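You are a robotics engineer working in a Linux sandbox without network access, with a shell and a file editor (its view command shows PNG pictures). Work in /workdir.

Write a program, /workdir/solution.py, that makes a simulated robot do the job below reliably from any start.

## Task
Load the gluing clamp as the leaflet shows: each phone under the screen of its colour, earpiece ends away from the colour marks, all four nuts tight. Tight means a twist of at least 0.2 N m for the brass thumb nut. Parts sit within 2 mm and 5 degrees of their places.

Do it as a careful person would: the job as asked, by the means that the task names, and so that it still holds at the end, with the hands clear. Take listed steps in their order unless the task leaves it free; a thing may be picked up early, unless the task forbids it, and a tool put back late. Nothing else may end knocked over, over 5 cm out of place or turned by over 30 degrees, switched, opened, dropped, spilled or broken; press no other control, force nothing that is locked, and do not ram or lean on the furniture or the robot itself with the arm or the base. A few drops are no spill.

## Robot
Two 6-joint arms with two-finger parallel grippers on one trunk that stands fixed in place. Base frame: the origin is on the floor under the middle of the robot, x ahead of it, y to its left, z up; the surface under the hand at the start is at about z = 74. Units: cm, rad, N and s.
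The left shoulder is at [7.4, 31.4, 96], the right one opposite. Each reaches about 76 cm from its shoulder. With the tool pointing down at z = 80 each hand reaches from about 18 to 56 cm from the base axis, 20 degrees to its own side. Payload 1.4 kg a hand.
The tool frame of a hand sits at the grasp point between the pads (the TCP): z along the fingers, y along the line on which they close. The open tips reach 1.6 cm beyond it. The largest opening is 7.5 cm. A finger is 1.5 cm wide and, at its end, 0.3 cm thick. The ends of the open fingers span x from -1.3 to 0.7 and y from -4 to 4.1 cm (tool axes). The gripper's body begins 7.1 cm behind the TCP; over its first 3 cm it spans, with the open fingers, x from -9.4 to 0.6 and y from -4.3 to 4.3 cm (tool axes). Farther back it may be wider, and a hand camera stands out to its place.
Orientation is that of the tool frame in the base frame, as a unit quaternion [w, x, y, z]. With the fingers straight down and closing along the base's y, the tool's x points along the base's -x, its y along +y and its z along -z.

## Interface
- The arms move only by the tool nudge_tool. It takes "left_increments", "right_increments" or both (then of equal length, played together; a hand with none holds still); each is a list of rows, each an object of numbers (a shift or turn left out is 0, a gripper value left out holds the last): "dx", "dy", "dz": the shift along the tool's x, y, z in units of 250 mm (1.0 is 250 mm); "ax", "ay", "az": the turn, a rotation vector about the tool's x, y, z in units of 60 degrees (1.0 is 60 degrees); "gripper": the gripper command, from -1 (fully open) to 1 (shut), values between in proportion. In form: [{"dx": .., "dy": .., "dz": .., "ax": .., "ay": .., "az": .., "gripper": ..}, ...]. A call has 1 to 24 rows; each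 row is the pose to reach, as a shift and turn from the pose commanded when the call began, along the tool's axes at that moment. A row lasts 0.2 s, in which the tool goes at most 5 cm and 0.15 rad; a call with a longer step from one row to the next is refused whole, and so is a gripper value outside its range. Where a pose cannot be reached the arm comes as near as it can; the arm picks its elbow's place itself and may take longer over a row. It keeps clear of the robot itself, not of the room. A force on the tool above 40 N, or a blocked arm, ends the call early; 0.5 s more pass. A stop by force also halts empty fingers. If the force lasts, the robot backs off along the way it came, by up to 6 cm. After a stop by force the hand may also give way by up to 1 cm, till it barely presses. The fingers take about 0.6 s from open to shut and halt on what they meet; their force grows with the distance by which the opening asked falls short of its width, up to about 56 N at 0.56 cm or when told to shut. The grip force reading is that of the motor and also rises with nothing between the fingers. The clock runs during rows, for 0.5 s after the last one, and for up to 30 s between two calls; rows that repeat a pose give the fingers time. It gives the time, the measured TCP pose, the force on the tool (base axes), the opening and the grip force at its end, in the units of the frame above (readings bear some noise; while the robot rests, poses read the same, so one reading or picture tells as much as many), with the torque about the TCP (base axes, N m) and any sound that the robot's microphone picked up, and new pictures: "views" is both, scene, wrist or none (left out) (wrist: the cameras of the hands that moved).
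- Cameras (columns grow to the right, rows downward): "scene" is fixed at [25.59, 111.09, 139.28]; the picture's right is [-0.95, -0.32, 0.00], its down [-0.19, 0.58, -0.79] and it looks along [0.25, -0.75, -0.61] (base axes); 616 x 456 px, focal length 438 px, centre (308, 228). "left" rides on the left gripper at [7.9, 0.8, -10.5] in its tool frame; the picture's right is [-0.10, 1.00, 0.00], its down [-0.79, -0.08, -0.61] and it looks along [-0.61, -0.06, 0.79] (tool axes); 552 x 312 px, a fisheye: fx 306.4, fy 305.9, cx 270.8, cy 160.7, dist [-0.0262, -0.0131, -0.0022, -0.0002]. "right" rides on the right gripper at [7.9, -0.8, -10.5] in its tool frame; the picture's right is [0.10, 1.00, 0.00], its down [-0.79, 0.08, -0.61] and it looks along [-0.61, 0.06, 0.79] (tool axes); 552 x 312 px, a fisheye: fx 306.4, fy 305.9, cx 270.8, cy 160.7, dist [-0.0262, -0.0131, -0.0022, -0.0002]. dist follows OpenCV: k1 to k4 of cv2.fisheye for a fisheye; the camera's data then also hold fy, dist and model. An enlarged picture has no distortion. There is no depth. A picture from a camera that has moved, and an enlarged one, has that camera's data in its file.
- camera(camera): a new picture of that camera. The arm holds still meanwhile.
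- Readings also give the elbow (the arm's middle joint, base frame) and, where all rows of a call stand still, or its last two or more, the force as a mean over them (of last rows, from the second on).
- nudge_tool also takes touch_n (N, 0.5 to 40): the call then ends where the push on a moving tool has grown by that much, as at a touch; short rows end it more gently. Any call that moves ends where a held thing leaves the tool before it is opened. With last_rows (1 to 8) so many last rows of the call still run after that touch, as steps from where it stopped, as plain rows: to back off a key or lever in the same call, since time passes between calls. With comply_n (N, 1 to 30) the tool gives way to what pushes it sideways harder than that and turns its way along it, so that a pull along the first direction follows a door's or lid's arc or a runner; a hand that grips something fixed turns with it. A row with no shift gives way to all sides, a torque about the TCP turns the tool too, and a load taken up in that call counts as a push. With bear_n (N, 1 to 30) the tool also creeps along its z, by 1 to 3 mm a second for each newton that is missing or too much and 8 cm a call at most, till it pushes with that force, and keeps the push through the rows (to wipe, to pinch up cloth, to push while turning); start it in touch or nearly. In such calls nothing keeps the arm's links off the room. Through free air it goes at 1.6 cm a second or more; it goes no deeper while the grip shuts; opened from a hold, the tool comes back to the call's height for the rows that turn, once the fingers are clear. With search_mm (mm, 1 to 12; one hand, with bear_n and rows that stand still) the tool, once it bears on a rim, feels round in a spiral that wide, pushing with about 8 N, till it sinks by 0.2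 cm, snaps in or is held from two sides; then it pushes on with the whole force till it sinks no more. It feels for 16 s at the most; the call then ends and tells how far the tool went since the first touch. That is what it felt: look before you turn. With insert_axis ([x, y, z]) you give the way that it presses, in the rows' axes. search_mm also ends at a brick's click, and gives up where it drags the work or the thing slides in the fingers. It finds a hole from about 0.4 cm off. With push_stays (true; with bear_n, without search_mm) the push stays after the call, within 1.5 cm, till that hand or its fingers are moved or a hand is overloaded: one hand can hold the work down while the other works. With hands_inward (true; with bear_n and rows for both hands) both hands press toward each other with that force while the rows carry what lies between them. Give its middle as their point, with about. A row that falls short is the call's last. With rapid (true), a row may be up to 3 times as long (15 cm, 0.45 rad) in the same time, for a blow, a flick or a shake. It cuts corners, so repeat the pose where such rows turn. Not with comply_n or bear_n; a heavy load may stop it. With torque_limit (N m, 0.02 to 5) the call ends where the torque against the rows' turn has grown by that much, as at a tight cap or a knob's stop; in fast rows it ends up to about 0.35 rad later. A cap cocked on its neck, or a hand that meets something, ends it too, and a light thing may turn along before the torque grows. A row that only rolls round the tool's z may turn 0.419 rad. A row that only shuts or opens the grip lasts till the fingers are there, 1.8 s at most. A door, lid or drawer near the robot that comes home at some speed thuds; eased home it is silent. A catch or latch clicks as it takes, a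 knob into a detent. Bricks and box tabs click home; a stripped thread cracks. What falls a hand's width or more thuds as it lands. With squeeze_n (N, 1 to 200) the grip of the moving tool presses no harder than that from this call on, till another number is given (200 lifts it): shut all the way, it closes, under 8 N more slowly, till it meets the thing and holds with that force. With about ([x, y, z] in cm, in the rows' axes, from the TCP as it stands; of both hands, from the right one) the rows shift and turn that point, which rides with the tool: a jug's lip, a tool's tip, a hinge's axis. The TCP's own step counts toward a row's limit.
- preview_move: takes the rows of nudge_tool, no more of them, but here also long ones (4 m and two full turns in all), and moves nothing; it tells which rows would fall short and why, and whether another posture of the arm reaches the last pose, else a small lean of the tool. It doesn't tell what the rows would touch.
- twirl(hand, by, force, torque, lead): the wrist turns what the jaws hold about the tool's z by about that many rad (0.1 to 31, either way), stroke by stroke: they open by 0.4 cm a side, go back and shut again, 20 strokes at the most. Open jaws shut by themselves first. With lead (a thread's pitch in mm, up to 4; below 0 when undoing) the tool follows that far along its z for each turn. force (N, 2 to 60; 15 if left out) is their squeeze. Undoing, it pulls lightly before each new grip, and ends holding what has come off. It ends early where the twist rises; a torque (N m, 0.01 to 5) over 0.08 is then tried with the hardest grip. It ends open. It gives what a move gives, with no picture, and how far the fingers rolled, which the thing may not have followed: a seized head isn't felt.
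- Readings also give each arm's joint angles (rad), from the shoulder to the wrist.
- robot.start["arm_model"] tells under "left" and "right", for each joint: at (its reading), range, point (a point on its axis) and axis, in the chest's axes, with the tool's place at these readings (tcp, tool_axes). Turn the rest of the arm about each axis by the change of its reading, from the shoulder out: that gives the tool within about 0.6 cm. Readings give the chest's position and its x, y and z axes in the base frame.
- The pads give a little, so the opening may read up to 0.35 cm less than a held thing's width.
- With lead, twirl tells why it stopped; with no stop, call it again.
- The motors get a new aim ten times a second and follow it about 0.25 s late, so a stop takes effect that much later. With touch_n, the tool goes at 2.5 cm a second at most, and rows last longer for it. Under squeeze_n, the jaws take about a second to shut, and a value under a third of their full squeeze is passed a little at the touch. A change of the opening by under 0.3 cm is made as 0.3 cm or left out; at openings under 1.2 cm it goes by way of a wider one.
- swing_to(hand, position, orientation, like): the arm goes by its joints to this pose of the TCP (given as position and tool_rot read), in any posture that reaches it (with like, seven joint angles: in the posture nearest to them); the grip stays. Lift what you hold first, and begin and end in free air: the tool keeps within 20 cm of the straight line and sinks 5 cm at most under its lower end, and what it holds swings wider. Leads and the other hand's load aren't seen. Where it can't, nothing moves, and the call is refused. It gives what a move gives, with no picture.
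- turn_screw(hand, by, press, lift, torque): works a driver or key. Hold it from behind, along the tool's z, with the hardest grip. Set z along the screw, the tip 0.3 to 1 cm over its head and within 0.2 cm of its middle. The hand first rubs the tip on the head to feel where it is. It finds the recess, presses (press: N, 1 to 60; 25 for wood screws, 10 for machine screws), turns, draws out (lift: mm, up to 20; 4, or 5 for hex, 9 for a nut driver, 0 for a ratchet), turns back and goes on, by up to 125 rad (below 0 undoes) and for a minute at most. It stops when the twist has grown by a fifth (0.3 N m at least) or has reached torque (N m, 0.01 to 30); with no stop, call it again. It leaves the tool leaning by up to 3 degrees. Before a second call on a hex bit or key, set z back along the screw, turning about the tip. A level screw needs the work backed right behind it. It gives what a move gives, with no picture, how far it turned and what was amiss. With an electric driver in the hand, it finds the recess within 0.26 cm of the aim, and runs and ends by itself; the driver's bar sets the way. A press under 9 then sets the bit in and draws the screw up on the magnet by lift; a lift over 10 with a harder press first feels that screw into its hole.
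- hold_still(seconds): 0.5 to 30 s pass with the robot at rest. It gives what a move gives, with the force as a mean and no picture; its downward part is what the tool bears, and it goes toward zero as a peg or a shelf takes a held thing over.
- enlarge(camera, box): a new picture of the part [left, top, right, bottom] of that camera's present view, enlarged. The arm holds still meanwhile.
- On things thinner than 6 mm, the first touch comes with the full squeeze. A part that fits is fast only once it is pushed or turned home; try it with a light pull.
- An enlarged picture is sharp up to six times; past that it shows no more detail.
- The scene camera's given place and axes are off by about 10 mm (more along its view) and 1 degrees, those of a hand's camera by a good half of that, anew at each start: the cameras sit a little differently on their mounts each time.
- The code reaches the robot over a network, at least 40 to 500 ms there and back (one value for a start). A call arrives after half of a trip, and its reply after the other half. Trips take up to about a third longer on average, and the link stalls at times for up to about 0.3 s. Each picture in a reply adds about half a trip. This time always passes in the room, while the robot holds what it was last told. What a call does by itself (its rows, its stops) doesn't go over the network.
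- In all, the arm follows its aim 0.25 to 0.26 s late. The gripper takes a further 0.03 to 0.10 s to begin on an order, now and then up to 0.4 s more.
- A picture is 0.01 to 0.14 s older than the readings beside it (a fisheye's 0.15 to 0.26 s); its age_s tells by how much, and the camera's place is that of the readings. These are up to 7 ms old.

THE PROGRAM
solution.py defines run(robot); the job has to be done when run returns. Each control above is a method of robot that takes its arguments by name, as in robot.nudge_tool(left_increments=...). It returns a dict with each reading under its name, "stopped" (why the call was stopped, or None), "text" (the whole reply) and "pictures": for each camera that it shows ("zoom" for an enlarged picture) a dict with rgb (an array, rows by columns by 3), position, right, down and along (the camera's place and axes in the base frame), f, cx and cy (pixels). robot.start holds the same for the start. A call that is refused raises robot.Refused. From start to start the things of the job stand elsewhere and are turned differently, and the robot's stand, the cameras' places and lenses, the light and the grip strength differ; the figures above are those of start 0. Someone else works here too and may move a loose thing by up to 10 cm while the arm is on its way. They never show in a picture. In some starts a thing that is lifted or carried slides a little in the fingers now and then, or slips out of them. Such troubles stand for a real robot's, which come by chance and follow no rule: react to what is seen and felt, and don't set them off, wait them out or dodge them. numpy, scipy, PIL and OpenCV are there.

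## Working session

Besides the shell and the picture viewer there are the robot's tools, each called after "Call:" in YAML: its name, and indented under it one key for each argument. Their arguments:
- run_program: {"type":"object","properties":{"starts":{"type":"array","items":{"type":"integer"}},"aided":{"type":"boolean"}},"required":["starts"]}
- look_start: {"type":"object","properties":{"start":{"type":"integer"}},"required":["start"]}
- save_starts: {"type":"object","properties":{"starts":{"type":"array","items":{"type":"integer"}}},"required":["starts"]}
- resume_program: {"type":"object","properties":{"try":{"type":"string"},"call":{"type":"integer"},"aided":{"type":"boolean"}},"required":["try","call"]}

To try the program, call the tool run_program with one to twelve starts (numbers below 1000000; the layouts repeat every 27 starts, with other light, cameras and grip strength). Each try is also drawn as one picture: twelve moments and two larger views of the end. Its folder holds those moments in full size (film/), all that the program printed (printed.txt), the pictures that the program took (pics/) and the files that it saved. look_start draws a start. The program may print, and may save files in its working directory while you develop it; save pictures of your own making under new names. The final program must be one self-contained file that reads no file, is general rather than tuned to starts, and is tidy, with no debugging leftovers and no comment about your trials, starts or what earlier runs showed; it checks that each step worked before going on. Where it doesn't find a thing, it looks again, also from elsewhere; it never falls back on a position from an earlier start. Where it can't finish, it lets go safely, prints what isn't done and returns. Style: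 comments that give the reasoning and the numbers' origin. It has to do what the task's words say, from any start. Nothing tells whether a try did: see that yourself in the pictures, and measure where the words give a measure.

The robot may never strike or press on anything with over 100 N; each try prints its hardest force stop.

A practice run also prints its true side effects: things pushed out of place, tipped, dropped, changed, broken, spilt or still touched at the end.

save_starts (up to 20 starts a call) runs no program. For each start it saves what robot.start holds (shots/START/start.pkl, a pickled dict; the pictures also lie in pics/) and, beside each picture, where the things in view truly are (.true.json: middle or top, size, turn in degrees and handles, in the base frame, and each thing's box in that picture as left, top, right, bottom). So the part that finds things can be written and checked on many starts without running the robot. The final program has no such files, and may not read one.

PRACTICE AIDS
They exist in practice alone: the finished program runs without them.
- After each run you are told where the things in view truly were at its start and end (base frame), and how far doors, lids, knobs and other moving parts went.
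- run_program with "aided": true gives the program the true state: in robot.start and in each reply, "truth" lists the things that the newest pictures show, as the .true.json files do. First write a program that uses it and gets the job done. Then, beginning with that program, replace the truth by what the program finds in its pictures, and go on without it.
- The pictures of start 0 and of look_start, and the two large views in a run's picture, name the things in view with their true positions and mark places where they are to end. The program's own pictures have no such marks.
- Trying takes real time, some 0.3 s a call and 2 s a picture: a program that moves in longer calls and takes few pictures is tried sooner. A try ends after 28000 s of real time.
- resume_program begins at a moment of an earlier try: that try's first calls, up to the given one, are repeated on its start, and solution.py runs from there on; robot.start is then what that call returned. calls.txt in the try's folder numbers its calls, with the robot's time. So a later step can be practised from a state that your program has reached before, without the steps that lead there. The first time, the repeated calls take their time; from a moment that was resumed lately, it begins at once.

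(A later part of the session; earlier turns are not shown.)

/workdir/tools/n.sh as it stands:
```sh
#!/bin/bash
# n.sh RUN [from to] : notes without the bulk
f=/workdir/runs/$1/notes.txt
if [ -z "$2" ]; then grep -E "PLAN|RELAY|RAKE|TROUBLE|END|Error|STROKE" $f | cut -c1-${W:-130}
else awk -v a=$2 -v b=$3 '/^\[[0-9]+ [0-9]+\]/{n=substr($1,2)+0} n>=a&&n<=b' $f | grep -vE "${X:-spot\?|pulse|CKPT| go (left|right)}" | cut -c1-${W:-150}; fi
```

```bash
cd /workdir && export X="spot\?|pulse|CKPT| go (left|right)|hop|INSPECT|  bed"; W=150 tools/n.sh 029_start93 205 252; echo; W=150 tools/n.sh 029_start35 108 137; echo;  W=150 tools/n.sh 029_start29 246 275; echo; W=150 tools/n.sh 029_start40 345 420
```

```text
[205 411] lower 1.50 3.91 [-0.52  0.07 -1.58  0.00  0.03 -0.00] [-5.4, 0.8, 1.5]
[206 411]   held 0.97 0.90 265 [-0.01 -0.00  0.01  0.00 -0.00 -0.00] [0.02 0.00 0.01]
[206 411] miss [ 0.03  0.01  0.08  0.25 -0.09  0.05]
[209 413]   spot white screen 0.96 0.87 0.99 277 [ 0.58  0.07  0.20  0.00 -0.02  0.01]
[209 413]   free 0.96 0.73 [ 0.55  0.08  0.05  0.01 -0.92  0.61]
[209 413] CHECK white screen [ 0.55  0.08  0.05  0.01 -0.92  0.61]
[210 416] direct cost 0.71
[210 416] PLAN white screen [61.38 24.45 76.44] to [0.00 8.40 0.92] hold [-0.87  0.00  1.42] 23.00 roll 0.01
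[212 418]   spot white screen 0.92 0.91 1.00 202 [ 0.06 -0.05  0.10 -0.00 -0.00  0.00]
[213 418]   spot white screen 0.98 0.93 1.00 241 [ 0.02  0.01 -0.02 -0.00  0.00  0.00]
[213 418]   free 0.98 0.77 [ 0.56  0.08  0.02  0.00 -0.99  0.62]
[213 418] CHECK white screen [ 0.56  0.08  0.02  0.00 -0.99  0.62]
[215 422]   spot white screen 0.97 0.92 1.00 280 [-0.05  0.12 -0.23  0.00  0.00 -0.00]
[216 424] lower 1.70 4.12 [-0.70  0.01 -2.01  0.00  0.04  0.00] [-5.0, 0.7, 1.4]
[217 424]   spot white screen 0.96 0.89 0.99 289 [-0.06 -0.07  0.03 -0.00  0.00  0.00]
[217 424] before grip 157.00 [-0.06  0.04 -0.17  0.00  0.01  0.00]
[219 427] gripped 5.54 14.20 [-0.01 -0.08 -0.05 -0.00  0.00 -0.00]
[219 427] TROUBLE the fingers missed the white screen
[221 431] direct cost 2.90
[221 431] PLAN white screen [61.35 24.46 76.32] to [0.00 8.40 0.92] hold [-1.65  0.00  1.47] 16.00 roll 0.15
[223 435]   spot white screen 0.87 0.92 1.00 191 [ 0.08 -0.11  0.02 -0.00  0.00 -0.00]
[224 435]   spot white screen 0.98 0.91 1.00 229 [ 0.06  0.01 -0.03  0.00 -0.00  0.00]
[224 435]   free 0.98 0.79 [ 0.54  0.08  0.02  0.05 -0.97  0.58]
[224 435] CHECK white screen [ 0.54  0.08  0.02  0.05 -0.97  0.58]
[226 439]   spot white screen 0.95 0.91 1.00 262 [ 0.02  0.13 -0.04  0.00  0.00 -0.00]
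[228 443] lower 1.47 3.83 [-0.48  0.01 -1.45  0.00  0.03 -0.00] [-3.0, 0.7, 1.0]
[229 443]   spot white screen 0.95 0.91 0.99 275 [-0.05 -0.11  0.02  0.00 -0.00 -0.00]
[231 444]   spot white screen 0.95 0.92 0.99 273 [ 0.05  0.03  0.01 -0.00 -0.00  0.00]
[233 446]   spot white screen 0.95 0.91 0.99 273 [-0.05 -0.01 -0.03  0.00  0.00 -0.00]
[233 446] before grip 164.00 [-0.03  0.01 -0.13  0.01  0.00 -0.00]
[235 452] gripped 0.00 13.10 [ 0.52  0.01  0.75  0.00 -0.02  0.00]
[235 452] TROUBLE the fingers missed the white screen
[237 456] direct cost 3.40
[237 456] PLAN white screen [61.46 24.42 76.26] to [0.00 8.40 0.92] hold [0.68 0.00 1.19] 39.00 roll 0.18
[239 460]   spot white screen 0.89 0.86 1.00 196 [-0.19 -0.19  0.16  0.00 -0.00 -0.00]
[240 460]   spot white screen 0.90 0.82 1.00 257 [-0.01  0.02  0.02 -0.00 -0.00  0.00]
[240 460]   free 0.90 0.76 [ 0.56  0.08  0.06 -0.01 -0.91  0.60]
[240 460] CHECK white screen [ 0.56  0.08  0.06 -0.01 -0.91  0.60]
[242 465]   spot white screen 0.86 0.68 1.00 284 [-0.02  0.30 -0.04 -0.00  0.00  0.00]
[245 470] lower 1.29 3.62 [-0.35  0.09 -1.12  0.00  0.02  0.00] [-0.7, 0.2, 0.7]
[246 470]   spot white screen 0.93 0.52 1.00 316 [-0.05 -0.07  0.02 -0.00  0.00  0.00]
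[248 472]   spot white screen 0.92 0.53 0.99 310 [-0.01 -0.04 -0.01 -0.00 -0.00 -0.00]
[250 473]   spot white screen 0.93 0.54 0.99 316 [-0.01  0.00 -0.00 -0.00 -0.00  0.00]
[252 474]   spot white screen 0.94 0.58 0.99 318 [ 0.00 -0.02 -0.00  0.00  0.00 -0.00]
[252 474] before grip 141.00 [ 0.06  0.09  0.09  0.02 -0.00  0.00]

[109 264]   spot gold phone 0.91 0.98 0.99 747 [ 0.06 -0.05  0.09  0.00 -0.00 -0.00]
[109 264]   free 0.91 0.90 [ 0.03 -0.01  0.01  0.02 -0.10  0.01]
[109 264] CHECK gold phone [ 0.03 -0.01  0.00  0.00 -0.07  0.01]
[110 267] direct cost inf
[110 267] RELAY left blue phone [43.94 69.89 75.06] to [43.05 50.21 74.87] 120.45 hold [ 2.15 -0.00  1.15] 16.00
[113 276]   spot blue phone 0.95 0.97 1.00 529 [-0.02  0.00 -0.04  0.01  0.00  0.00]
[115 281]   spot blue phone 0.89 0.98 1.00 743 [ 0.02 -0.05  0.01 -0.00 -0.00 -0.00]
[117 284] lower 1.64 4.22 [-0.35 -0.42 -1.62 -0.02  0.02  0.00] [-3.5, -4.5, 2.5]
[118 284]   spot blue phone 0.86 0.93 0.99 745 [ 0.03 -0.05 -0.01  0.00  0.00  0.00]
[118 284] before grip 164.00 [ 0.05  0.04 -0.01 -0.01 -0.01 -0.00]
[120 290] gripped 0.00 0.00 [ 0.12  0.48  0.71  0.00 -0.01  0.00]
[120 290] TROUBLE the fingers missed the blue phone
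[124 299] direct cost inf
[124 299] RELAY left blue phone [43.97 69.79 75.01] to [43.05 50.21 74.87] 120.45 hold [-0.13  0.00  1.10] 23.00
[126 308]   spot blue phone 0.95 0.97 0.93 468 [ 1.22 -0.23  0.00  0.00  0.00  0.07]
[126 308] direct cost inf
[126 308] RELAY left blue phone [45.19 69.56 75.01] to [43.05 50.21 74.87] 120.45 hold [ 0.87 -0.00  1.10] 23.00
[128 313]   spot blue phone 0.93 0.96 0.93 454 [ 0.31 -0.18  0.18  0.00 -0.01 -0.01]
[130 317]   spot blue phone 0.84 0.63 0.93 691 [-0.33  0.10 -0.17 -0.00  0.00  0.01]
[135 327] lower 1.58 4.05 [-0.41 -0.45 -1.62 -0.02  0.02 -0.00] [-3.7, -2.7, 3.8]
[136 327]   spot blue phone 0.79 0.65 0.99 721 [ 0.08 -0.10 -0.01  0.00  0.00 -0.00]
[136 327] before grip 157.00 [-0.04  0.06 -0.05 -0.00 -0.00 -0.00]

[247 497]   spot blue screen 0.96 0.95 1.00 241 [-0.14 -0.29  0.05 -0.01 -0.00 -0.01]
[249 501]   spot blue screen 0.91 0.98 0.98 290 [ 0.20  0.24 -0.01 -0.00 -0.00  0.00]
[254 508] lower 1.69 4.18 [-0.33  0.39 -1.92  0.03  0.02 -0.00] [-3.4, 3.2, 0.7]
[255 508]   spot blue screen 0.92 0.97 0.99 314 [-0.03  0.03  0.01  0.00 -0.00  0.00]
[255 508] before grip 164.00 [ 0.03 -0.13 -0.07  0.01  0.00 -0.00]
[257 514] gripped 0.00 36.50 [ 0.45 -0.52  0.66 -0.00 -0.01 -0.00]
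[257 514] TROUBLE the fingers missed the blue screen
[261 522] direct cost 1.68
[261 522] PLAN blue screen [41.75 -9.85 75.51] to [ 0.00 -8.40  0.92] hold [0.13 0.00 1.42] 23.00 roll 0.22
[263 527]   spot blue screen 0.97 0.98 0.81 212 [-0.13 -0.26  0.01 -0.00  0.00 -0.00]
[265 531]   spot blue screen 0.93 0.98 0.97 311 [ 0.14  0.21 -0.02  0.00 -0.00  0.00]
[268 536] lower 0.95 3.33 [-0.31  0.38 -1.32  0.02  0.02 -0.00] [-2.3, 3.3, 0.6]
[269 536]   spot blue screen 0.98 0.97 0.99 360 [-0.05  0.02  0.05  0.00 -0.00  0.00]
[269 536] before grip 157.00 [-0.01 -0.03 -0.22  0.01 -0.01  0.00]
[271 538] gripped 5.77 12.50 [ 0.23 -0.26  0.20 -0.00 -0.01  0.00]
[273 540]   held 0.95 0.96 327 [ 0.05  0.02  0.07 -0.00 -0.00 -0.01] [0.01 0.00 0.01]
[273 540] carry at 78.90

[347 654]   spot pad 0.99 1.00 0.74 92 [-3.84 -2.07  0.04  0.00  0.00 -0.96]
[347 654] direct cost 2.55
[347 654] PLAN pad [51.04 61.63 74.82] to [ 0.00 -8.40  1.72] hold [ 0.18 -0.00  0.78] 34.00 roll 0.45
[349 660]   spot pad 0.99 0.93 0.99 129 [-0.10  0.21 -0.01 -0.00  0.00  0.01]
[351 664]   spot pad 1.00 0.93 0.98 193 [-0.06  0.00 -0.00 -0.00 -0.00 -0.00]
[355 672] lower 2.33 4.72 [-0.27 -0.26 -1.54 -0.02  0.02 -0.00] [-4.6, -3.9, 3.0]
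[356 672]   spot pad 0.93 0.93 0.95 184 [ 0.03 -0.11 -0.08 -0.00  0.00 -0.00]
[358 673]   spot pad 0.88 0.93 0.95 174 [-0.01 -0.01 -0.04 -0.00  0.00  0.00]
[360 674]   spot pad 0.93 0.86 0.95 183 [ 0.09 -0.12 -0.04  0.01 -0.00 -0.00]
[362 675]   spot pad 0.88 0.86 0.95 173 [-0.01 -0.05 -0.07 -0.00  0.00 -0.00]
[362 675] before grip 146.00 [ 0.28  0.37  0.81 -0.01 -0.02  0.00]
[362 675] TROUBLE the fingers did not get down beside the pad
[366 685] direct cost 3.45
[366 685] PLAN pad [50.98 61.56 74.57] to [ 0.00 -8.40  1.72] hold [ 4.18 -0.00  0.78] 34.00 roll 0.45
[369 693]   spot pad 0.99 0.86 1.00 137 [ 0.26  0.11  0.21 -0.00 -0.00 -0.00]
[371 696]   spot pad 1.00 0.86 0.97 165 [-0.26  0.29  0.05 -0.00 -0.00  0.01]
[373 702] lower 1.94 4.34 [-0.20 -0.33 -1.10 -0.02  0.02 -0.00] [-2.7, -2.8, 3.9]
[374 702]   spot pad 0.84 0.85 0.96 133 [ 0.06 -0.11 -0.11  0.00  0.00 -0.00]
[376 703]   spot pad 0.89 0.85 0.96 139 [ 0.04 -0.08 -0.07 -0.00  0.00  0.00]
[378 704]   spot pad 0.84 0.85 0.96 132 [ 0.08 -0.08 -0.03  0.00 -0.00 -0.00]
[379 706] TROUBLE the left arm stopped: stopped in row 2 (left hand): the force on the tool passed its limit at 40 N (the readings are from after the 
[384 716] direct cost 4.34
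[384 716] PLAN pad [51.17 61.69 74.62] to [ 0.00 -8.40  1.72] hold [-0.68  0.00  0.69] 39.00 roll 0.45
[387 724]   spot pad 0.99 0.97 0.96 118 [ 0.03 -0.01  0.17 -0.00 -0.00 -0.00]
[389 727]   spot pad 1.00 0.94 0.96 204 [-0.19  0.30 -0.00  0.00 -0.00  0.01]
[391 733] lower 1.92 4.38 [-0.17 -0.28 -1.11 -0.02  0.02 -0.00] [-4.9, -4.2, 4.9]
[392 733]   spot pad 0.89 0.87 0.96 187 [-0.01 -0.15 -0.10 -0.00  0.00 -0.00]
[394 734]   spot pad 0.91 0.86 0.96 191 [ 0.06 -0.07 -0.04  0.00 -0.00 -0.00]
[396 735]   spot pad 0.86 0.87 0.96 182 [ 0.02 -0.04 -0.07 -0.01 -0.00 -0.00]
[398 736]   spot pad 0.85 0.86 0.96 179 [ 0.05 -0.09 -0.03  0.00  0.00 -0.00]
[398 736] before grip 141.00 [ 0.30  0.45  0.82 -0.02 -0.04  0.01]
[398 736] TROUBLE the fingers did not get down beside the pad
[402 746] direct cost 5.19
[402 746] RELAY left pad [51.11 61.62 74.54] to [41.86  3.96 75.89] -179.35 hold [ 2.18 -0.00  0.78] 34.00
[405 754]   spot pad 0.99 0.86 0.99 137 [ 0.23  0.16  0.24  0.00 -0.00  0.00]
[407 758]   spot pad 0.89 0.86 0.97 163 [-0.26  0.30 -0.02 -0.00 -0.00  0.01]
[410 766] lower 1.54 3.96 [-0.30 -0.39 -1.45 -0.02  0.02  0.00] [-3.5, -4.4, 3.4]
[411 766]   spot pad 0.93 0.85 0.93 173 [ 0.03 -0.09  0.02  0.00  0.00 -0.00]
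[411 766] before grip 146.00 [ 0.07 -0.02  0.06  0.00 -0.00  0.00]
[413 769] gripped 4.98 8.00 [ 0.11 -0.05  0.21 -0.00 -0.00  0.00]
[415 770]   held 0.85 0.82 133 [ 0.06 -0.02  0.17  0.00  0.00  0.00] [0.02 0.02 0.01]
[415 770] carry at 85.69
[418 780]   held 0.81 0.84 127 [-0.00 -0.00  0.00 -0.00 -0.00 -0.00] [0.02 0.01 0.01]
[420 785] lower 1.18 3.48 [-0.26  0.21 -0.77  0.01  0.01  0.00] [-2.7, 2.3, 5.1]
```

```bash
cd /workdir; ls; wc -l src/*; ls runs | tail -30; cat tools/build.sh
```

```text
__pycache__
dev
pics
runs
shots
solution.py
src
src_bak_024
src_bak_027
src_bak_028
src_bak_029
start0
tmp
tools
   158 src/10_geom.py
   229 src/20_shapes.py
   255 src/30_vision.py
    60 src/40_kin.py
   352 src/50_arm.py
   391 src/60_bench.py
   446 src/70_hands.py
   175 src/80_nuts.py
   321 src/90_job.py
  2387 total
027_start3
027_start4
027_start5
027_start6
027_start8
027_start9
028_start0
028_start10
028_start11
028_start12
028_start13
028_start2
028_start3
028_start4
028_start6
028_start7
028_start8
028_start9
029_start28
029_start29
029_start30
029_start31
029_start32
029_start33
029_start35
029_start38
029_start39
029_start40
029_start66
029_start93
#!/bin/bash
# [CK=runs/x/ck_N.pkl] build.sh [experiment.py] : dev build;  build.sh final : final build
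cd /workdir
if [ "$1" = final ]; then cat src/[0-9]*.py | grep -v '# dev$' > solution.py
else ( cat src/[0-9]*.py; [ -n "$CK" ] && python3 -c "import sys,zlib,base64;print('RESUME =',base64.b64encode(zlib.compress(open(sys.argv[1],'rb').read())))" $CK; cat dev/wrap.py "$@" ) > solution.py; fi
python3 -m py_compile solution.py && wc -l solution.py
```

```bash
cd /workdir; cat src/70_hands.py
```

```text
# ---------------------------------------------------------------- moving the parts

SQUEEZE = {'phone': 20, 'screen': 12, 'pad': 6, 'platen': 20, 'bar': 50, 'nut': 20}
CLOSE_UP = (115, 0, 427, 312)  # the square of the fisheye's picture round the fingers
TILTS = np.array([0, 8, 16, 23, 29, 34, 39]) * DEG  # beyond these the camera sees a flat part almost edge on
STEEP_TILTS = np.r_[TILTS, 43 * DEG, 47 * DEG]  # at 53 degrees it would be as low as the fingertips


def cost_of(way):
    return way[0]


def pinch(depth, along, yaw, tilt):
    """The tool's pose in a part's frame, with the tips that far under its top face and ahead of its middle."""
    return shift(z=-depth) @ turn(z=yaw) @ shift(along) @ tool_axes(0, tilt) @ shift(*-TIP)


def nut_pinch(depth, yaw, tilt):
    """The pads reach 1.3 cm ahead of the tips when upright, and less the more they tilt.

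    Tilted back, as for a nut that has tipped over, the hand swings about the middle of the nut's rim.
    """
    ahead = max(tilt, 0)
    return flat(0, 0, -0.45, yaw) @ turn(y=ahead - tilt) @ pinch(depth - 0.45, -0.55 + 0.6 * ahead, 0, ahead)


@lru_cache
def pinches(shape):
    """Ways to hold a part across its width, each with a cost, cheapest first."""
    if shape is NUT:
        ways = [(tilt ** 2, nut_pinch(1.1, yaw, tilt))
                for tilt in np.r_[STEEP_TILTS, np.arange(-60, 0, 10) * DEG] for yaw in np.arange(0, 360, 15) * DEG]
    elif shape is BAR:
        # Tilted, and held toward its far end, a bar shows the hole in that end between the fingers.
        ways = [(((tilt - 0.28) / 0.15) ** 2 + ((along - 3) / 2) ** 2, pinch(0.9, along, yaw, tilt))
                for tilt in TILTS[2:5] for along in range(1, 5) for yaw in (0, np.pi)]
    else:
        # A hold a little short of the middle lets the camera see both ends.
        ways = [((tilt / 0.5) ** 2 + ((along + 1.3 - tilt) / 2.4) ** 2, pinch(shape.thick, along, yaw, tilt))
                for tilt in TILTS for along in np.arange(-4.3, 4.3, 0.5) for yaw in (0, np.pi)]
    return sorted(ways, key=cost_of)


@lru_cache
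def shoves(shape):
    """Ways to push a part over the mat: the fingertips' way, and the part's pose after each cm, in its frame.

    The part slides along the force, and turns by the force's moment over the square of its friction's
    mean lever. Within 0.4 rad of a side's normal the fingers do not slip.
    """
    (a, b), ways = shape.half, []
    spots = [((a, 1), (1, 0)), ((a, 0), (1, 0)), ((a - 1.2, b), (0, 1)), ((a - 3, b), (0, 1)), ((0, b), (0, 1))]
    for point, normal in {(tuple(np.multiply(p, s)), tuple(np.multiply(n, s))) for p, n in spots for s in CORNERS}:
        point, normal = np.r_[point, 0], np.r_[normal, 0]
        for aside in (-0.4, 0, 0.4):
            force = -rot((0, 0, aside)) @ normal
            spin = np.cross(point, force) / (0.65 * norm(shape.half)) ** 2
            step = flat(*np.r_[force, spin[2]] / norm(force + np.cross(spin, point)))
            poses = [np.linalg.matrix_power(step, n) for n in (0, *range(11))]
            ways.append(([point + 1.3 * normal] + [apply(T, point + 0.25 * normal) for T in poses[1:]], poses))
    return ways


def slips(shape, held, tipped):
    """Poses in the tool frame that a held part may have slid to, or also sunk or tipped to."""
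    up = unit(held[:3, 2] * (1, 0, 1))
    along = np.cross((0, 1, 0), up)
    centred = pose(held[:3, 3] * (1, 0, 1), rot(np.cross(held[:3, 2], up)) @ held[:3, :3])
    pivot, most = (apply(centred, (0, 0, -0.45)), 0.5) if shape is NUT else (TIP, 0.25)
    changes = [(0, 0), (0.4, 0), (-0.4, 0)] + [(0, share * most) for share in (-1, -0.7, -0.35, 0.35, 0.7, 1)]
    return [shift(*pivot) @ turn(y=tip) @ shift(*u * along + w * up - pivot) @ centred
            for u in (-1.2, -0.6, -0.25, 0, 0.25, 0.6, 1.2) for w, tip in (changes if tipped else changes[:1])]


def span(shape):
    """The opening to go round a part: little for the wide ones, for there is little room beside the studs."""
    return 2 * shape.half[1] + {NUT: 2.4, BAR: 1.6}.get(shape, 0.9)


def aside(shape, miss):
    """The level part of a miss in the bed's axes. A bar's place along its length is seen much less well."""
    return norm(miss[:2] * (1, 0.4 if shape is BAR else 1))


class Hands(Bench):
    """Picks parts up and lays them down."""

    def __init__(self, robot):
        super().__init__(robot)
        self.load = None  # the arm, the thing in its hand and where that lay
        self.attempt, self.failed = None, []  # the tool's pose in the step at hand, and in those that went wrong

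    def pose_cost(self, arm, T, opening, obstacles):
        """How awkward a tool pose is; infinite where it is out of reach or runs into something."""
        slack = arm.slack(arm.solve(lifted(T, 1)))
        room = min(obstacles.room(T, opening), arm.headroom(T, opening)) if slack > 0 else -1
        if room < -0.15:
            return np.inf
        # Poses like those that failed are shunned, so that the same failure is not met for ever.
        shunned = sum(np.exp(-norm(gap(T, other) / np.repeat((1.5, 0.25), 3)) ** 2) for other in self.failed)
        return 3 * ramp(room, 0.7, -0.15) ** 2 + 1.5 * ramp(slack, 0.3, 0) ** 2 + 2 * shunned

    def endings(self, arm, shape, goal, hold):
        """Poses that serve as well as the goal, each with a cost."""
        if shape is NUT:
            # Let go on the mat with a lean of up to 0.5 rad, a nut falls upright; the hand then tilts less.
            hand, on_mat = hold @ turn(y=np.pi), goal[2, 3] < self.level + 5
            tilt = np.arcsin(hand[2, 0])
            lean = np.clip(tilt, -0.55, TILTS[-1] if on_mat else np.pi) - tilt
            upright = flat(*goal[:3, 3], arm.bearing(goal[:3, 3]))
            return [(abs(by) / 2 + abs(lean), upright @ turn(z=by) @ turn(y=-lean) @ turn(z=-heading(hand)))
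                    for by in (0, -0.7, 0.7, -1.4, 1.4) if on_mat or not lean]
        # A bar's holes take the studs' tips even when it is rolled, which gains 0.45 cm of reach a degree.
        rolls = np.arange(-10, 11) * DEG if shape is BAR else [0]
        mouth = shift(z=-0.75)
        return [((roll / 0.06) ** 2, goal @ turn(z=yaw) @ mouth @ turn(x=roll) @ inv(mouth))
                for yaw in np.arange(0, 2 * np.pi, shape.period) for roll in sorted(rolls, key=abs)]

    def best_hold(self, arm, thing, start, goal):
        """The cheapest (cost, hold, end pose) to take a thing from a pose, or from anywhere, to another; or None."""
        shape, obstacles, best = thing.shape, self.obstacles(thing), (np.inf,)
        for cost, hold in pinches(shape):
            if cost > best[0]:
                break
            if start is not None:
                ground = apply(start, shape.solids[0].vertices)[:, 2].min() - 0.5 * (shape is NUT)
                if apply(start @ hold, fingertips(span(shape)))[:, 2].min() < max(ground, self.level - 0.1) - 0.3:
                    continue
                cost += self.pose_cost(arm, start @ hold, span(shape), obstacles)
                if shape is NUT:
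                    # The hand should follow a tipped nut only half way, and close along its level diameter.
                    cost += (np.pi - slope(start @ hold)) ** 2 + ((start @ hold)[2, 1] / 0.3) ** 2
            for extra, T in self.endings(arm, shape, goal, hold):
                if cost + extra < best[0]:
                    total = cost + extra + self.pose_cost(arm, T @ hold, span(shape), obstacles)
                    best = min(best, (total, hold, T), key=cost_of)
        return best if best[0] < np.inf else None

    def approach(self, arm, thing, hold):
        """Looks at a thing from over the hold. False where it lies too differently for the plan."""
        planned, back, self.attempt = thing.T, min(1, thing.shape.half[0] / 6), thing.T @ hold
        self.travel(arm, arm.within_reach(lifted(planned @ hold @ shift(back, 0, -1.5), 3)), opening=span(thing.shape))
        if not self.spot(arm.look(), thing, 13):
            self.attempt = None
            self.lose(thing)
            raise Trouble(f'the {thing.shape.name} was not where it had been seen')
        d = gap(planned, thing.T)
        return norm(d[:3]) < 1.2 and norm(d[3:]) < (0.25 if thing.shape is NUT else 0.12)

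    def offset(self, arm, thing, hold):
        """Looks at the thing between the open fingers, and tells how far these are from the hold."""
        before = thing.T
        if not self.spot(arm.look(CLOSE_UP), thing, 1.5) or norm(gap(before, thing.T)[3:]) > 0.25:
            raise Trouble(f'the {thing.shape.name} does not lie between the fingers as planned')
        return (arm.T @ inv(hold) - thing.T)[:3, 3]

    def down_to_part(self, arm, thing, hold):
        """Lowers the open fingers round a flat part; returns their height over the hold."""
        back = inv(hold)
        arm.line_up(back, thing.T, thing.shape.thick + 1.0, 0.4)
        self.offset(arm, thing, hold)
        arm.line_up(back, thing.T, thing.shape.thick + 1.0, 0.12)
        # Beside a stand, the mat does not stop the tips at the right depth.
        aloft = apply(thing.T @ hold, TIP)[2] > self.level + 0.65
        arm.lower((arm.T @ back - thing.T)[2, 3] - 0.2 * aloft)
        return self.offset(arm, thing, hold)[2]

    def down_to_nut(self, arm, nut, hold):
        """The same, but straight down: near the arm's base the shoulder's arc would take a finger through a nut."""
        drift = np.zeros(3)
        for _ in range(3):
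            arm.go(arm.within_reach(lifted(nut.T @ hold, 2.4)), speed=1.5)
            self.offset(arm, nut, hold)
            arm.go(shift(*-drift) @ nut.T @ hold, speed=0.7)
            miss = self.offset(arm, nut, hold)
            note('  down to nut', miss)  # dev
            if norm(miss[:2]) < 0.5:
                return miss[2]
            # The same move misses in the same way.
            drift[:2] += 0.7 * miss[:2]
        raise Trouble('the fingers do not get round a nut')

    def pick(self, arm, thing, hold):
        shape, self.attempt = thing.shape, thing.T @ hold
        height = (self.down_to_nut if shape is NUT else self.down_to_part)(arm, thing, hold)
        for _ in range(3):
            # More than the 10 N that friction may feign means that a finger stands on something.
            if height > 0.3 * shape.thick and arm.reply[arm.side + '_ft_force'][2] < 10:
                arm.lower_further(height)
                height = self.offset(arm, thing, hold)[2]
        note('before grip', slope(hold) / DEG, gap(thing.T @ hold, arm.T))  # dev
        if height > 0.65 * shape.thick:
            raise Trouble(f'the fingers did not get down beside the {shape.name}')
        arm.relax()
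        arm.grip(0, SQUEEZE[shape.kind])
        note('gripped', arm.opening, arm.reply[arm.side + '_grip_force'], gap(thing.T @ hold, arm.T))  # dev
        if not self.holds(arm, shape):
            raise Trouble(f'the fingers missed the {shape.name}')
        self.load, thing.held = (arm, thing, thing.T), inv(arm.T) @ thing.T
        thing.held[1, 3] = 0
        self.withdraw(arm, 2.5)
        self.spot_held(arm, arm.look(CLOSE_UP), thing, 0.3)

    @staticmethod
    def holds(arm, shape):
        """The opening reads up to 0.35 cm less than a held thing's width, and foam gives more."""
        return -(0.9 if shape is PAD else 0.45) < arm.opening - 2 * shape.half[1] < 0.2

    def spot_held(self, arm, picture, thing, reach=0.1, needed=True):
        """Refreshes the pose in the hand: a part may slide along the fingers or tip between them."""
        if not self.holds(arm, thing.shape):
            raise Trouble(f'the {thing.shape.name} has left the fingers')
        shape = make_pad(arm.opening + 0.03) if thing.shape is PAD else thing.shape
        thing.T, trust = arm.T @ thing.held, (0.3, 0.3, 0.05, 0.03)
        seen = picture.sight(shape, thing.T, reach, trust)

        def score(sighting):
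            # What is held lies midway between the fingers.
            return sighting.share - 0.5 * max(0, abs(apply(inv(arm.T), sighting.T[:3, 3])[1]) - 0.25)
        # A bar's long edges fit wherever it has slid to.
        if score(seen) < 0.75 or shape is BAR:
            guesses = slips(shape, thing.held, score(seen) < 0.75)
            other = max((picture.sight(shape, arm.T @ T, 0.3, trust) for T in guesses), key=score)
            seen = other if score(other) > score(seen) + 0.05 else seen
        note('  held', seen.share, seen.colour, seen.count, gap(thing.T, seen.T), np.sqrt(np.diag(seen.spread))[:3])  # dev
        shown(picture, thing.shape, seen)  # dev
        if seen.share > 0.5:
            thing.T, thing.held = seen.T, inv(arm.T) @ seen.T
        elif needed:
            raise Trouble(f'the {shape.name} is not made out in the fingers')

    def carry(self, arm, thing, goal):
        """As low as clears everything, and by a lane before the bed, so that a slip does no harm."""
        held = thing.held
        start, obstacles = arm.T @ held, self.obstacles(thing)
        (_, a, _), (_, b, _) = (apply(inv(self.bed.T), T[:3, 3]) for T in (start, goal))
        lane = []
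        if thing.shape not in (BAR, NUT) and abs(b) < 16 < abs(a):
            lane = [apply(self.bed.T, (u, v, 0))[:2] for u, v in ((-14, np.sign(a) * 21), (-14, b / 2), (-5, 0.7 * b))]
        here, there, top = start[:2, 3], goal[:2, 3], max(start[2, 3], goal[2, 3] + 2.3)
        routes = [[(*p, z) for p in (here, *lane, there)] for z in top + np.arange(0, 8, 1.5)]
        if thing.shape is NUT and top > start[2, 3] + 4:
            # From high up a nut could bounce off the table, so it rises only just before the bed.
            foot, low = apply(self.bed.T, (-13, b, 0))[:2], start[2, 3] + 0.5
            routes.insert(0, [(*here, low), (*foot, low), (*foot, top), (*there, top)])
        for first, *rest in routes:
            stops = [pose(first, start[:3, :3]), *(pose(p, goal[:3, :3]) for p in rest), lifted(goal, 2.3)]
            stops = [arm.within_reach(T @ inv(held)) for T in stops]
            way = [arm.true(q) for q in arm.rows_through(stops, 1.5)]
            if all(thing.shape.solids[0].clearance(apply(inv(T @ held), obstacles.points)).min() > 0.9
                   and obstacles.room(T, round(arm.opening, 1)) > 0.1 for T in way):
                break
        note('carry at', first[2], rest[-1][2])  # dev
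        try:
            arm.go(*stops)
        finally:
            thing.T = arm.T @ held

    def release(self, arm, thing):
        arm.grip(span(thing.shape))
        self.load = None

    @staticmethod
    def withdraw(arm, height=4):
        arm.go(arm.within_reach(lifted(arm.T, height)), speed=1.5)

    def set_down(self, arm, thing, goal):
        """Lays the held thing down where a few millimetres do not matter."""
        self.carry(arm, thing, goal)
        self.spot_held(arm, arm.look(CLOSE_UP), thing, needed=False)
        arm.line_up(thing.held, goal, 1.0, 0.2)
        arm.lower((arm.T @ thing.held - goal)[2, 3] + 0.15)
        arm.relax()
        thing.T = arm.T @ thing.held
        self.release(arm, thing)
        self.spot(arm.look(CLOSE_UP), thing, 1.5)
        note('set down', gap(goal, thing.T) * [1, 1, 1, 57, 57, 57])  # dev
        self.withdraw(arm)

    def miss(self, arm, thing, end):
        """How far the held thing is from a pose in the bed's frame; both are measured in one picture."""
        picture = arm.look(CLOSE_UP)
        self.spot_held(arm, picture, thing)
        if not (self.spot_bed(picture) or self.spot_bed(arm.look())):
            raise Trouble('the bed is not made out')
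        miss = gap(end, inv(self.bed.T) @ thing.T)
        note('miss', miss * [1, 1, 1, 57, 57, 57])  # dev
        return miss

    def hover(self, arm, thing, end, miss):
        """Lines the held thing up over its place; returns its height over it."""
        for _ in range(3):
            if not arm.line_up(thing.held, self.bed.T @ end, 1.0, 0.05):
                break
            miss = self.miss(arm, thing, end)
        return miss[2]

    def lay(self, arm, thing, end):
        """Lands a flat part, anew till it is within the play of its nest."""
        if thing.shape is PAD:
            # Foam creeps 0.05 cm away from the arm as it is let go.
            end = shift(-0.05) @ end
        miss = self.miss(arm, thing, end)
        if thing.shape.kind == 'screen':
            # Tips that stand out under a screen meet the phone's rim first; it drops the rest.
            end = lifted(end, max(0, -apply(inv(thing.held), TIP)[2] - thing.shape.thick))
        for attempt in range(7):
            arm.lower(self.hover(arm, thing, end, miss))
            miss = self.miss(arm, thing, end)
            if miss[2] > 0.1 and norm(miss[:2]) < 0.2:
                arm.lower_further(0.4)
                miss = self.miss(arm, thing, end)
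            arm.relax()
            if miss[2] < 0.3 and norm(miss[:2]) < 0.08 + 0.012 * attempt and abs(miss[5]) < 0.02:
                return
        raise Trouble(f'the {thing.shape.name} does not land in its place')

    def work_down(self, arm, thing, end, height, depth):
        """Lowers a bar or a nut to that depth under the studs' tips, with a wiggle wherever it hangs."""
        idle = 0
        while idle < 2:
            before, step = arm.T, min(max(height, 0) + 0.9, height + depth)
            arm.lower(step)
            if (before - arm.T)[2, 3] < step - 0.3 or idle:
                arm.wiggle(0.9 + 0.7 * idle if thing.shape is BAR else 0.6 + 0.3 * idle)
            miss = self.miss(arm, thing, end)
            # One end of a bar may hang while the other goes down; 0.02 rad of its slope is noise.
            last, height = height, miss[2] + (thing.shape is BAR) * STUD_V * max(0, abs(miss[3]) - 0.02)
            if aside(thing.shape, miss) > 0.9:
                break
            if height < 0.3 - depth:
                return height
            idle = idle + 1 if height > min(last, 0) - 0.3 else 0
        self.withdraw(arm, 1 - miss[2])

    def thread(self, arm, thing, end, seat):
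        """Brings a bar or a nut from the studs' tips at `end` down to its seat."""
        depth = (end - seat)[2, 3]
        # The distance from the camera is the least sure, so the studs are felt for to either side of it.
        # A bar's far hole looks 0.2 cm nearer than it is, and a tilted hand that bears on a stud slides ahead.
        steps = np.array([0, 1, -1, 0, 2, -2, 1, -1])
        for offset in 0.25 * steps - 0.2 if thing.shape is BAR else -0.3 * steps[:6] - 0.05:
            ahead = unit((inv(self.bed.T) @ arm.T)[:3, 0] * (-1, -1, 0))
            aim = shift(*offset * ahead) @ end
            miss = self.miss(arm, thing, aim)
            if np.pi - slope(thing.held) > STEEP_TILTS[-1] + 2 * DEG:
                raise Trouble(f'the {thing.shape.name} has tipped in the fingers')
            height = self.hover(arm, thing, aim, miss)
            height = self.work_down(arm, thing, end, height, min(depth, 1.7))
            if height is not None and thing.shape is BAR:
                height = self.work_down(arm, thing, end, height, depth - 0.15)
            if height is not None:
                return arm.relax()
        raise Trouble(f'the {thing.shape.name} does not go onto its studs')

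    def put(self, arm, thing, end, seat):
        """Lands the held thing at `end`, from where it goes to its seat; both are in the bed's frame."""
        self.carry(arm, thing, self.bed.T @ end)
        self.attempt = self.bed.T @ end @ inv(thing.held)
        if thing.shape in (BAR, NUT):
            self.thread(arm, thing, end, seat)
        else:
            self.lay(arm, thing, end)
        self.release(arm, thing)
        thing.T = self.bed.T @ like(thing.shape, seat, end)
        self.check(arm.look(CLOSE_UP), thing, seat)
        self.withdraw(arm)

    def check(self, picture, thing, seat):
        """Enters a thing as in place or not, as the picture shows it."""
        shape, thing.seat = thing.shape, None
        seen = self.spot(picture, thing, 1.5)
        # The bed was last measured from nearby, which serves for a nut.
        if not (seen and (self.spot_bed(picture) or shape is NUT)):
            return False
        place = like(shape, inv(self.bed.T) @ thing.T, seat)
        lean, ease, middle = slope(place), min(thing.doubts, 4), seat
        if shape in (BAR, NUT):
            # The studs hold it in place, if only it is down on them.
            side, height, angle, most_lean = (0.5, 0.55, 0.03, 0.06) if shape is BAR else (0.5, 0.35, 0.15, 0.15)
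        else:
            # Of the 0.2 cm allowed, 0.05 go to the error of this measure. A second try need not be as good.
            side, height, angle, most_lean = 0.11 + 0.01 * ease, 0.13, 0.035, 0.035
            if shape not in (PAD, PLATEN):
                # A nest or a phone's lips leave 0.05 cm of play, and a part that rides on them leans by 0.018 rad.
                # The edges of these thin parts look 0.05 cm farther off than they are.
                side, most_lean, middle = 0.12 + 0.02 * ease, 0.012, shift(0.05) @ seat
            # Seen at a slant, height and distance trade off; a thing that lies flat settles that.
            guess = self.bed.T @ flat(*place[:2, 3], seat[2, 3], heading(place))
            level = picture.sight(shape, guess, 0.3, LEVEL, self.over(thing))
            note('  free', seen.share, level.share, gap(seat, place) * [1, 1, 1, 57, 57, 57])  # dev
            if level.share > seen.share - 0.06:
                place = inv(self.bed.T) @ level.T
        miss = gap(middle, place)
        note('CHECK', shape.name, gap(seat, place) * [1, 1, 1, 57, 57, 57])  # dev
        if aside(shape, miss) < side and abs(miss[2]) < height and abs(miss[5]) < angle and lean < most_lean:
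            thing.seat = like(shape, seat, place) if shape in (BAR, NUT) else place
        thing.doubts += thing.seat is None
        return thing.seat is not None

    def topple(self, nut):
        """Tips a nut that stands on its rim over onto its hub: the shut fingertips push near the top of its face."""
        arm, obstacles = self.nearer(nut.T[:3, 3]), self.obstacles(nut)

        def way(yaw, tilt):
            axes, face = tool_axes(arm.bearing(nut.T[:3, 3]) + yaw, tilt), unit(nut.T[:3, 2] * (1, 1, 0))
            return [pose(nut.T[:3, 3] + 0.6 * UP + ahead * face) @ axes @ shift(*-TIP) for ahead in (2.8, -1.3)]
        cost, *angles = min((max(self.pose_cost(arm, T, 0, obstacles) for T in way(yaw, tilt)) + abs(yaw) + tilt,
                             yaw, tilt) for yaw in (0, -0.7, 0.7, -1.4, 1.4) for tilt in TILTS)
        if cost == np.inf:
            raise Trouble('the hand finds no room to tip a nut over')
        self.attempt = way(*angles)[0]
        self.travel(arm, arm.within_reach(lifted(self.attempt, 4)), opening=7.5)
        self.spot(arm.look(), nut, 1.5)
        note('TOPPLE', nut.T[:3, 3], nut.T[:3, 2], cost, *angles)  # dev
        if slope(nut.T) > 1.2:
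            start, end = way(*angles)
            arm.grip(0, SQUEEZE['pad'])
            arm.go(arm.within_reach(lifted(start, 3)), start, end, speed=1.0)
            note('toppled', gap(end, arm.T))  # dev
            self.withdraw(arm)
        self.lose(nut)

    def push(self, arm, thing, way, end):
        """Pushes a thing to `end` with the shut fingertips; the way and the end are in its frame."""
        planned, self.attempt = thing.T, thing.T @ way[0]
        self.travel(arm, arm.within_reach(lifted(planned @ pose(UP, way[0][:3, :3]), 3.5)), opening=7.5)
        # From here the thing's height is known in this posture's own errors.
        self.spot(arm.look(), thing, 1.5)
        start = flat(*thing.T[:3, 3], heading(thing.T))
        arm.grip(0, SQUEEZE['pad'])
        arm.go(arm.within_reach(lifted(start @ way[0], 3)))
        arm.line_up(inv(way[0]), start, 1.3, 0.2)
        arm.lower((arm.T - start @ way[0])[2, 3] - 0.15)
        note('pressing', arm.reply[arm.side + '_ft_force'], gap(start @ way[0], arm.T))  # dev
        thing.T = start @ end
        rows = [arm.solve(start @ T) for T in way[1:]]
        # A slanted finger would ride up over the part unless it pressed down; the part needs about 1.3 N.
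        force = 1.3 * unit((start @ (way[-1] - way[0]))[:3, 3]) - UP
        aims = [aim + arm.strain(q, force) for aim, q in zip(arm.lead(rows)[0], rows)]
        arm.play(np.repeat(aims + aims[-1:], 2, axis=0))
        note('dragged', arm.reply[arm.side + '_ft_force'], gap(start @ way[-1], arm.T))  # dev
        arm.go(start @ way[-2], lifted(start @ way[-2], 3), speed=1.5)
        note('predicted', gap(start, thing.T) * [1, 1, 1, 57, 57, 57])  # dev
```

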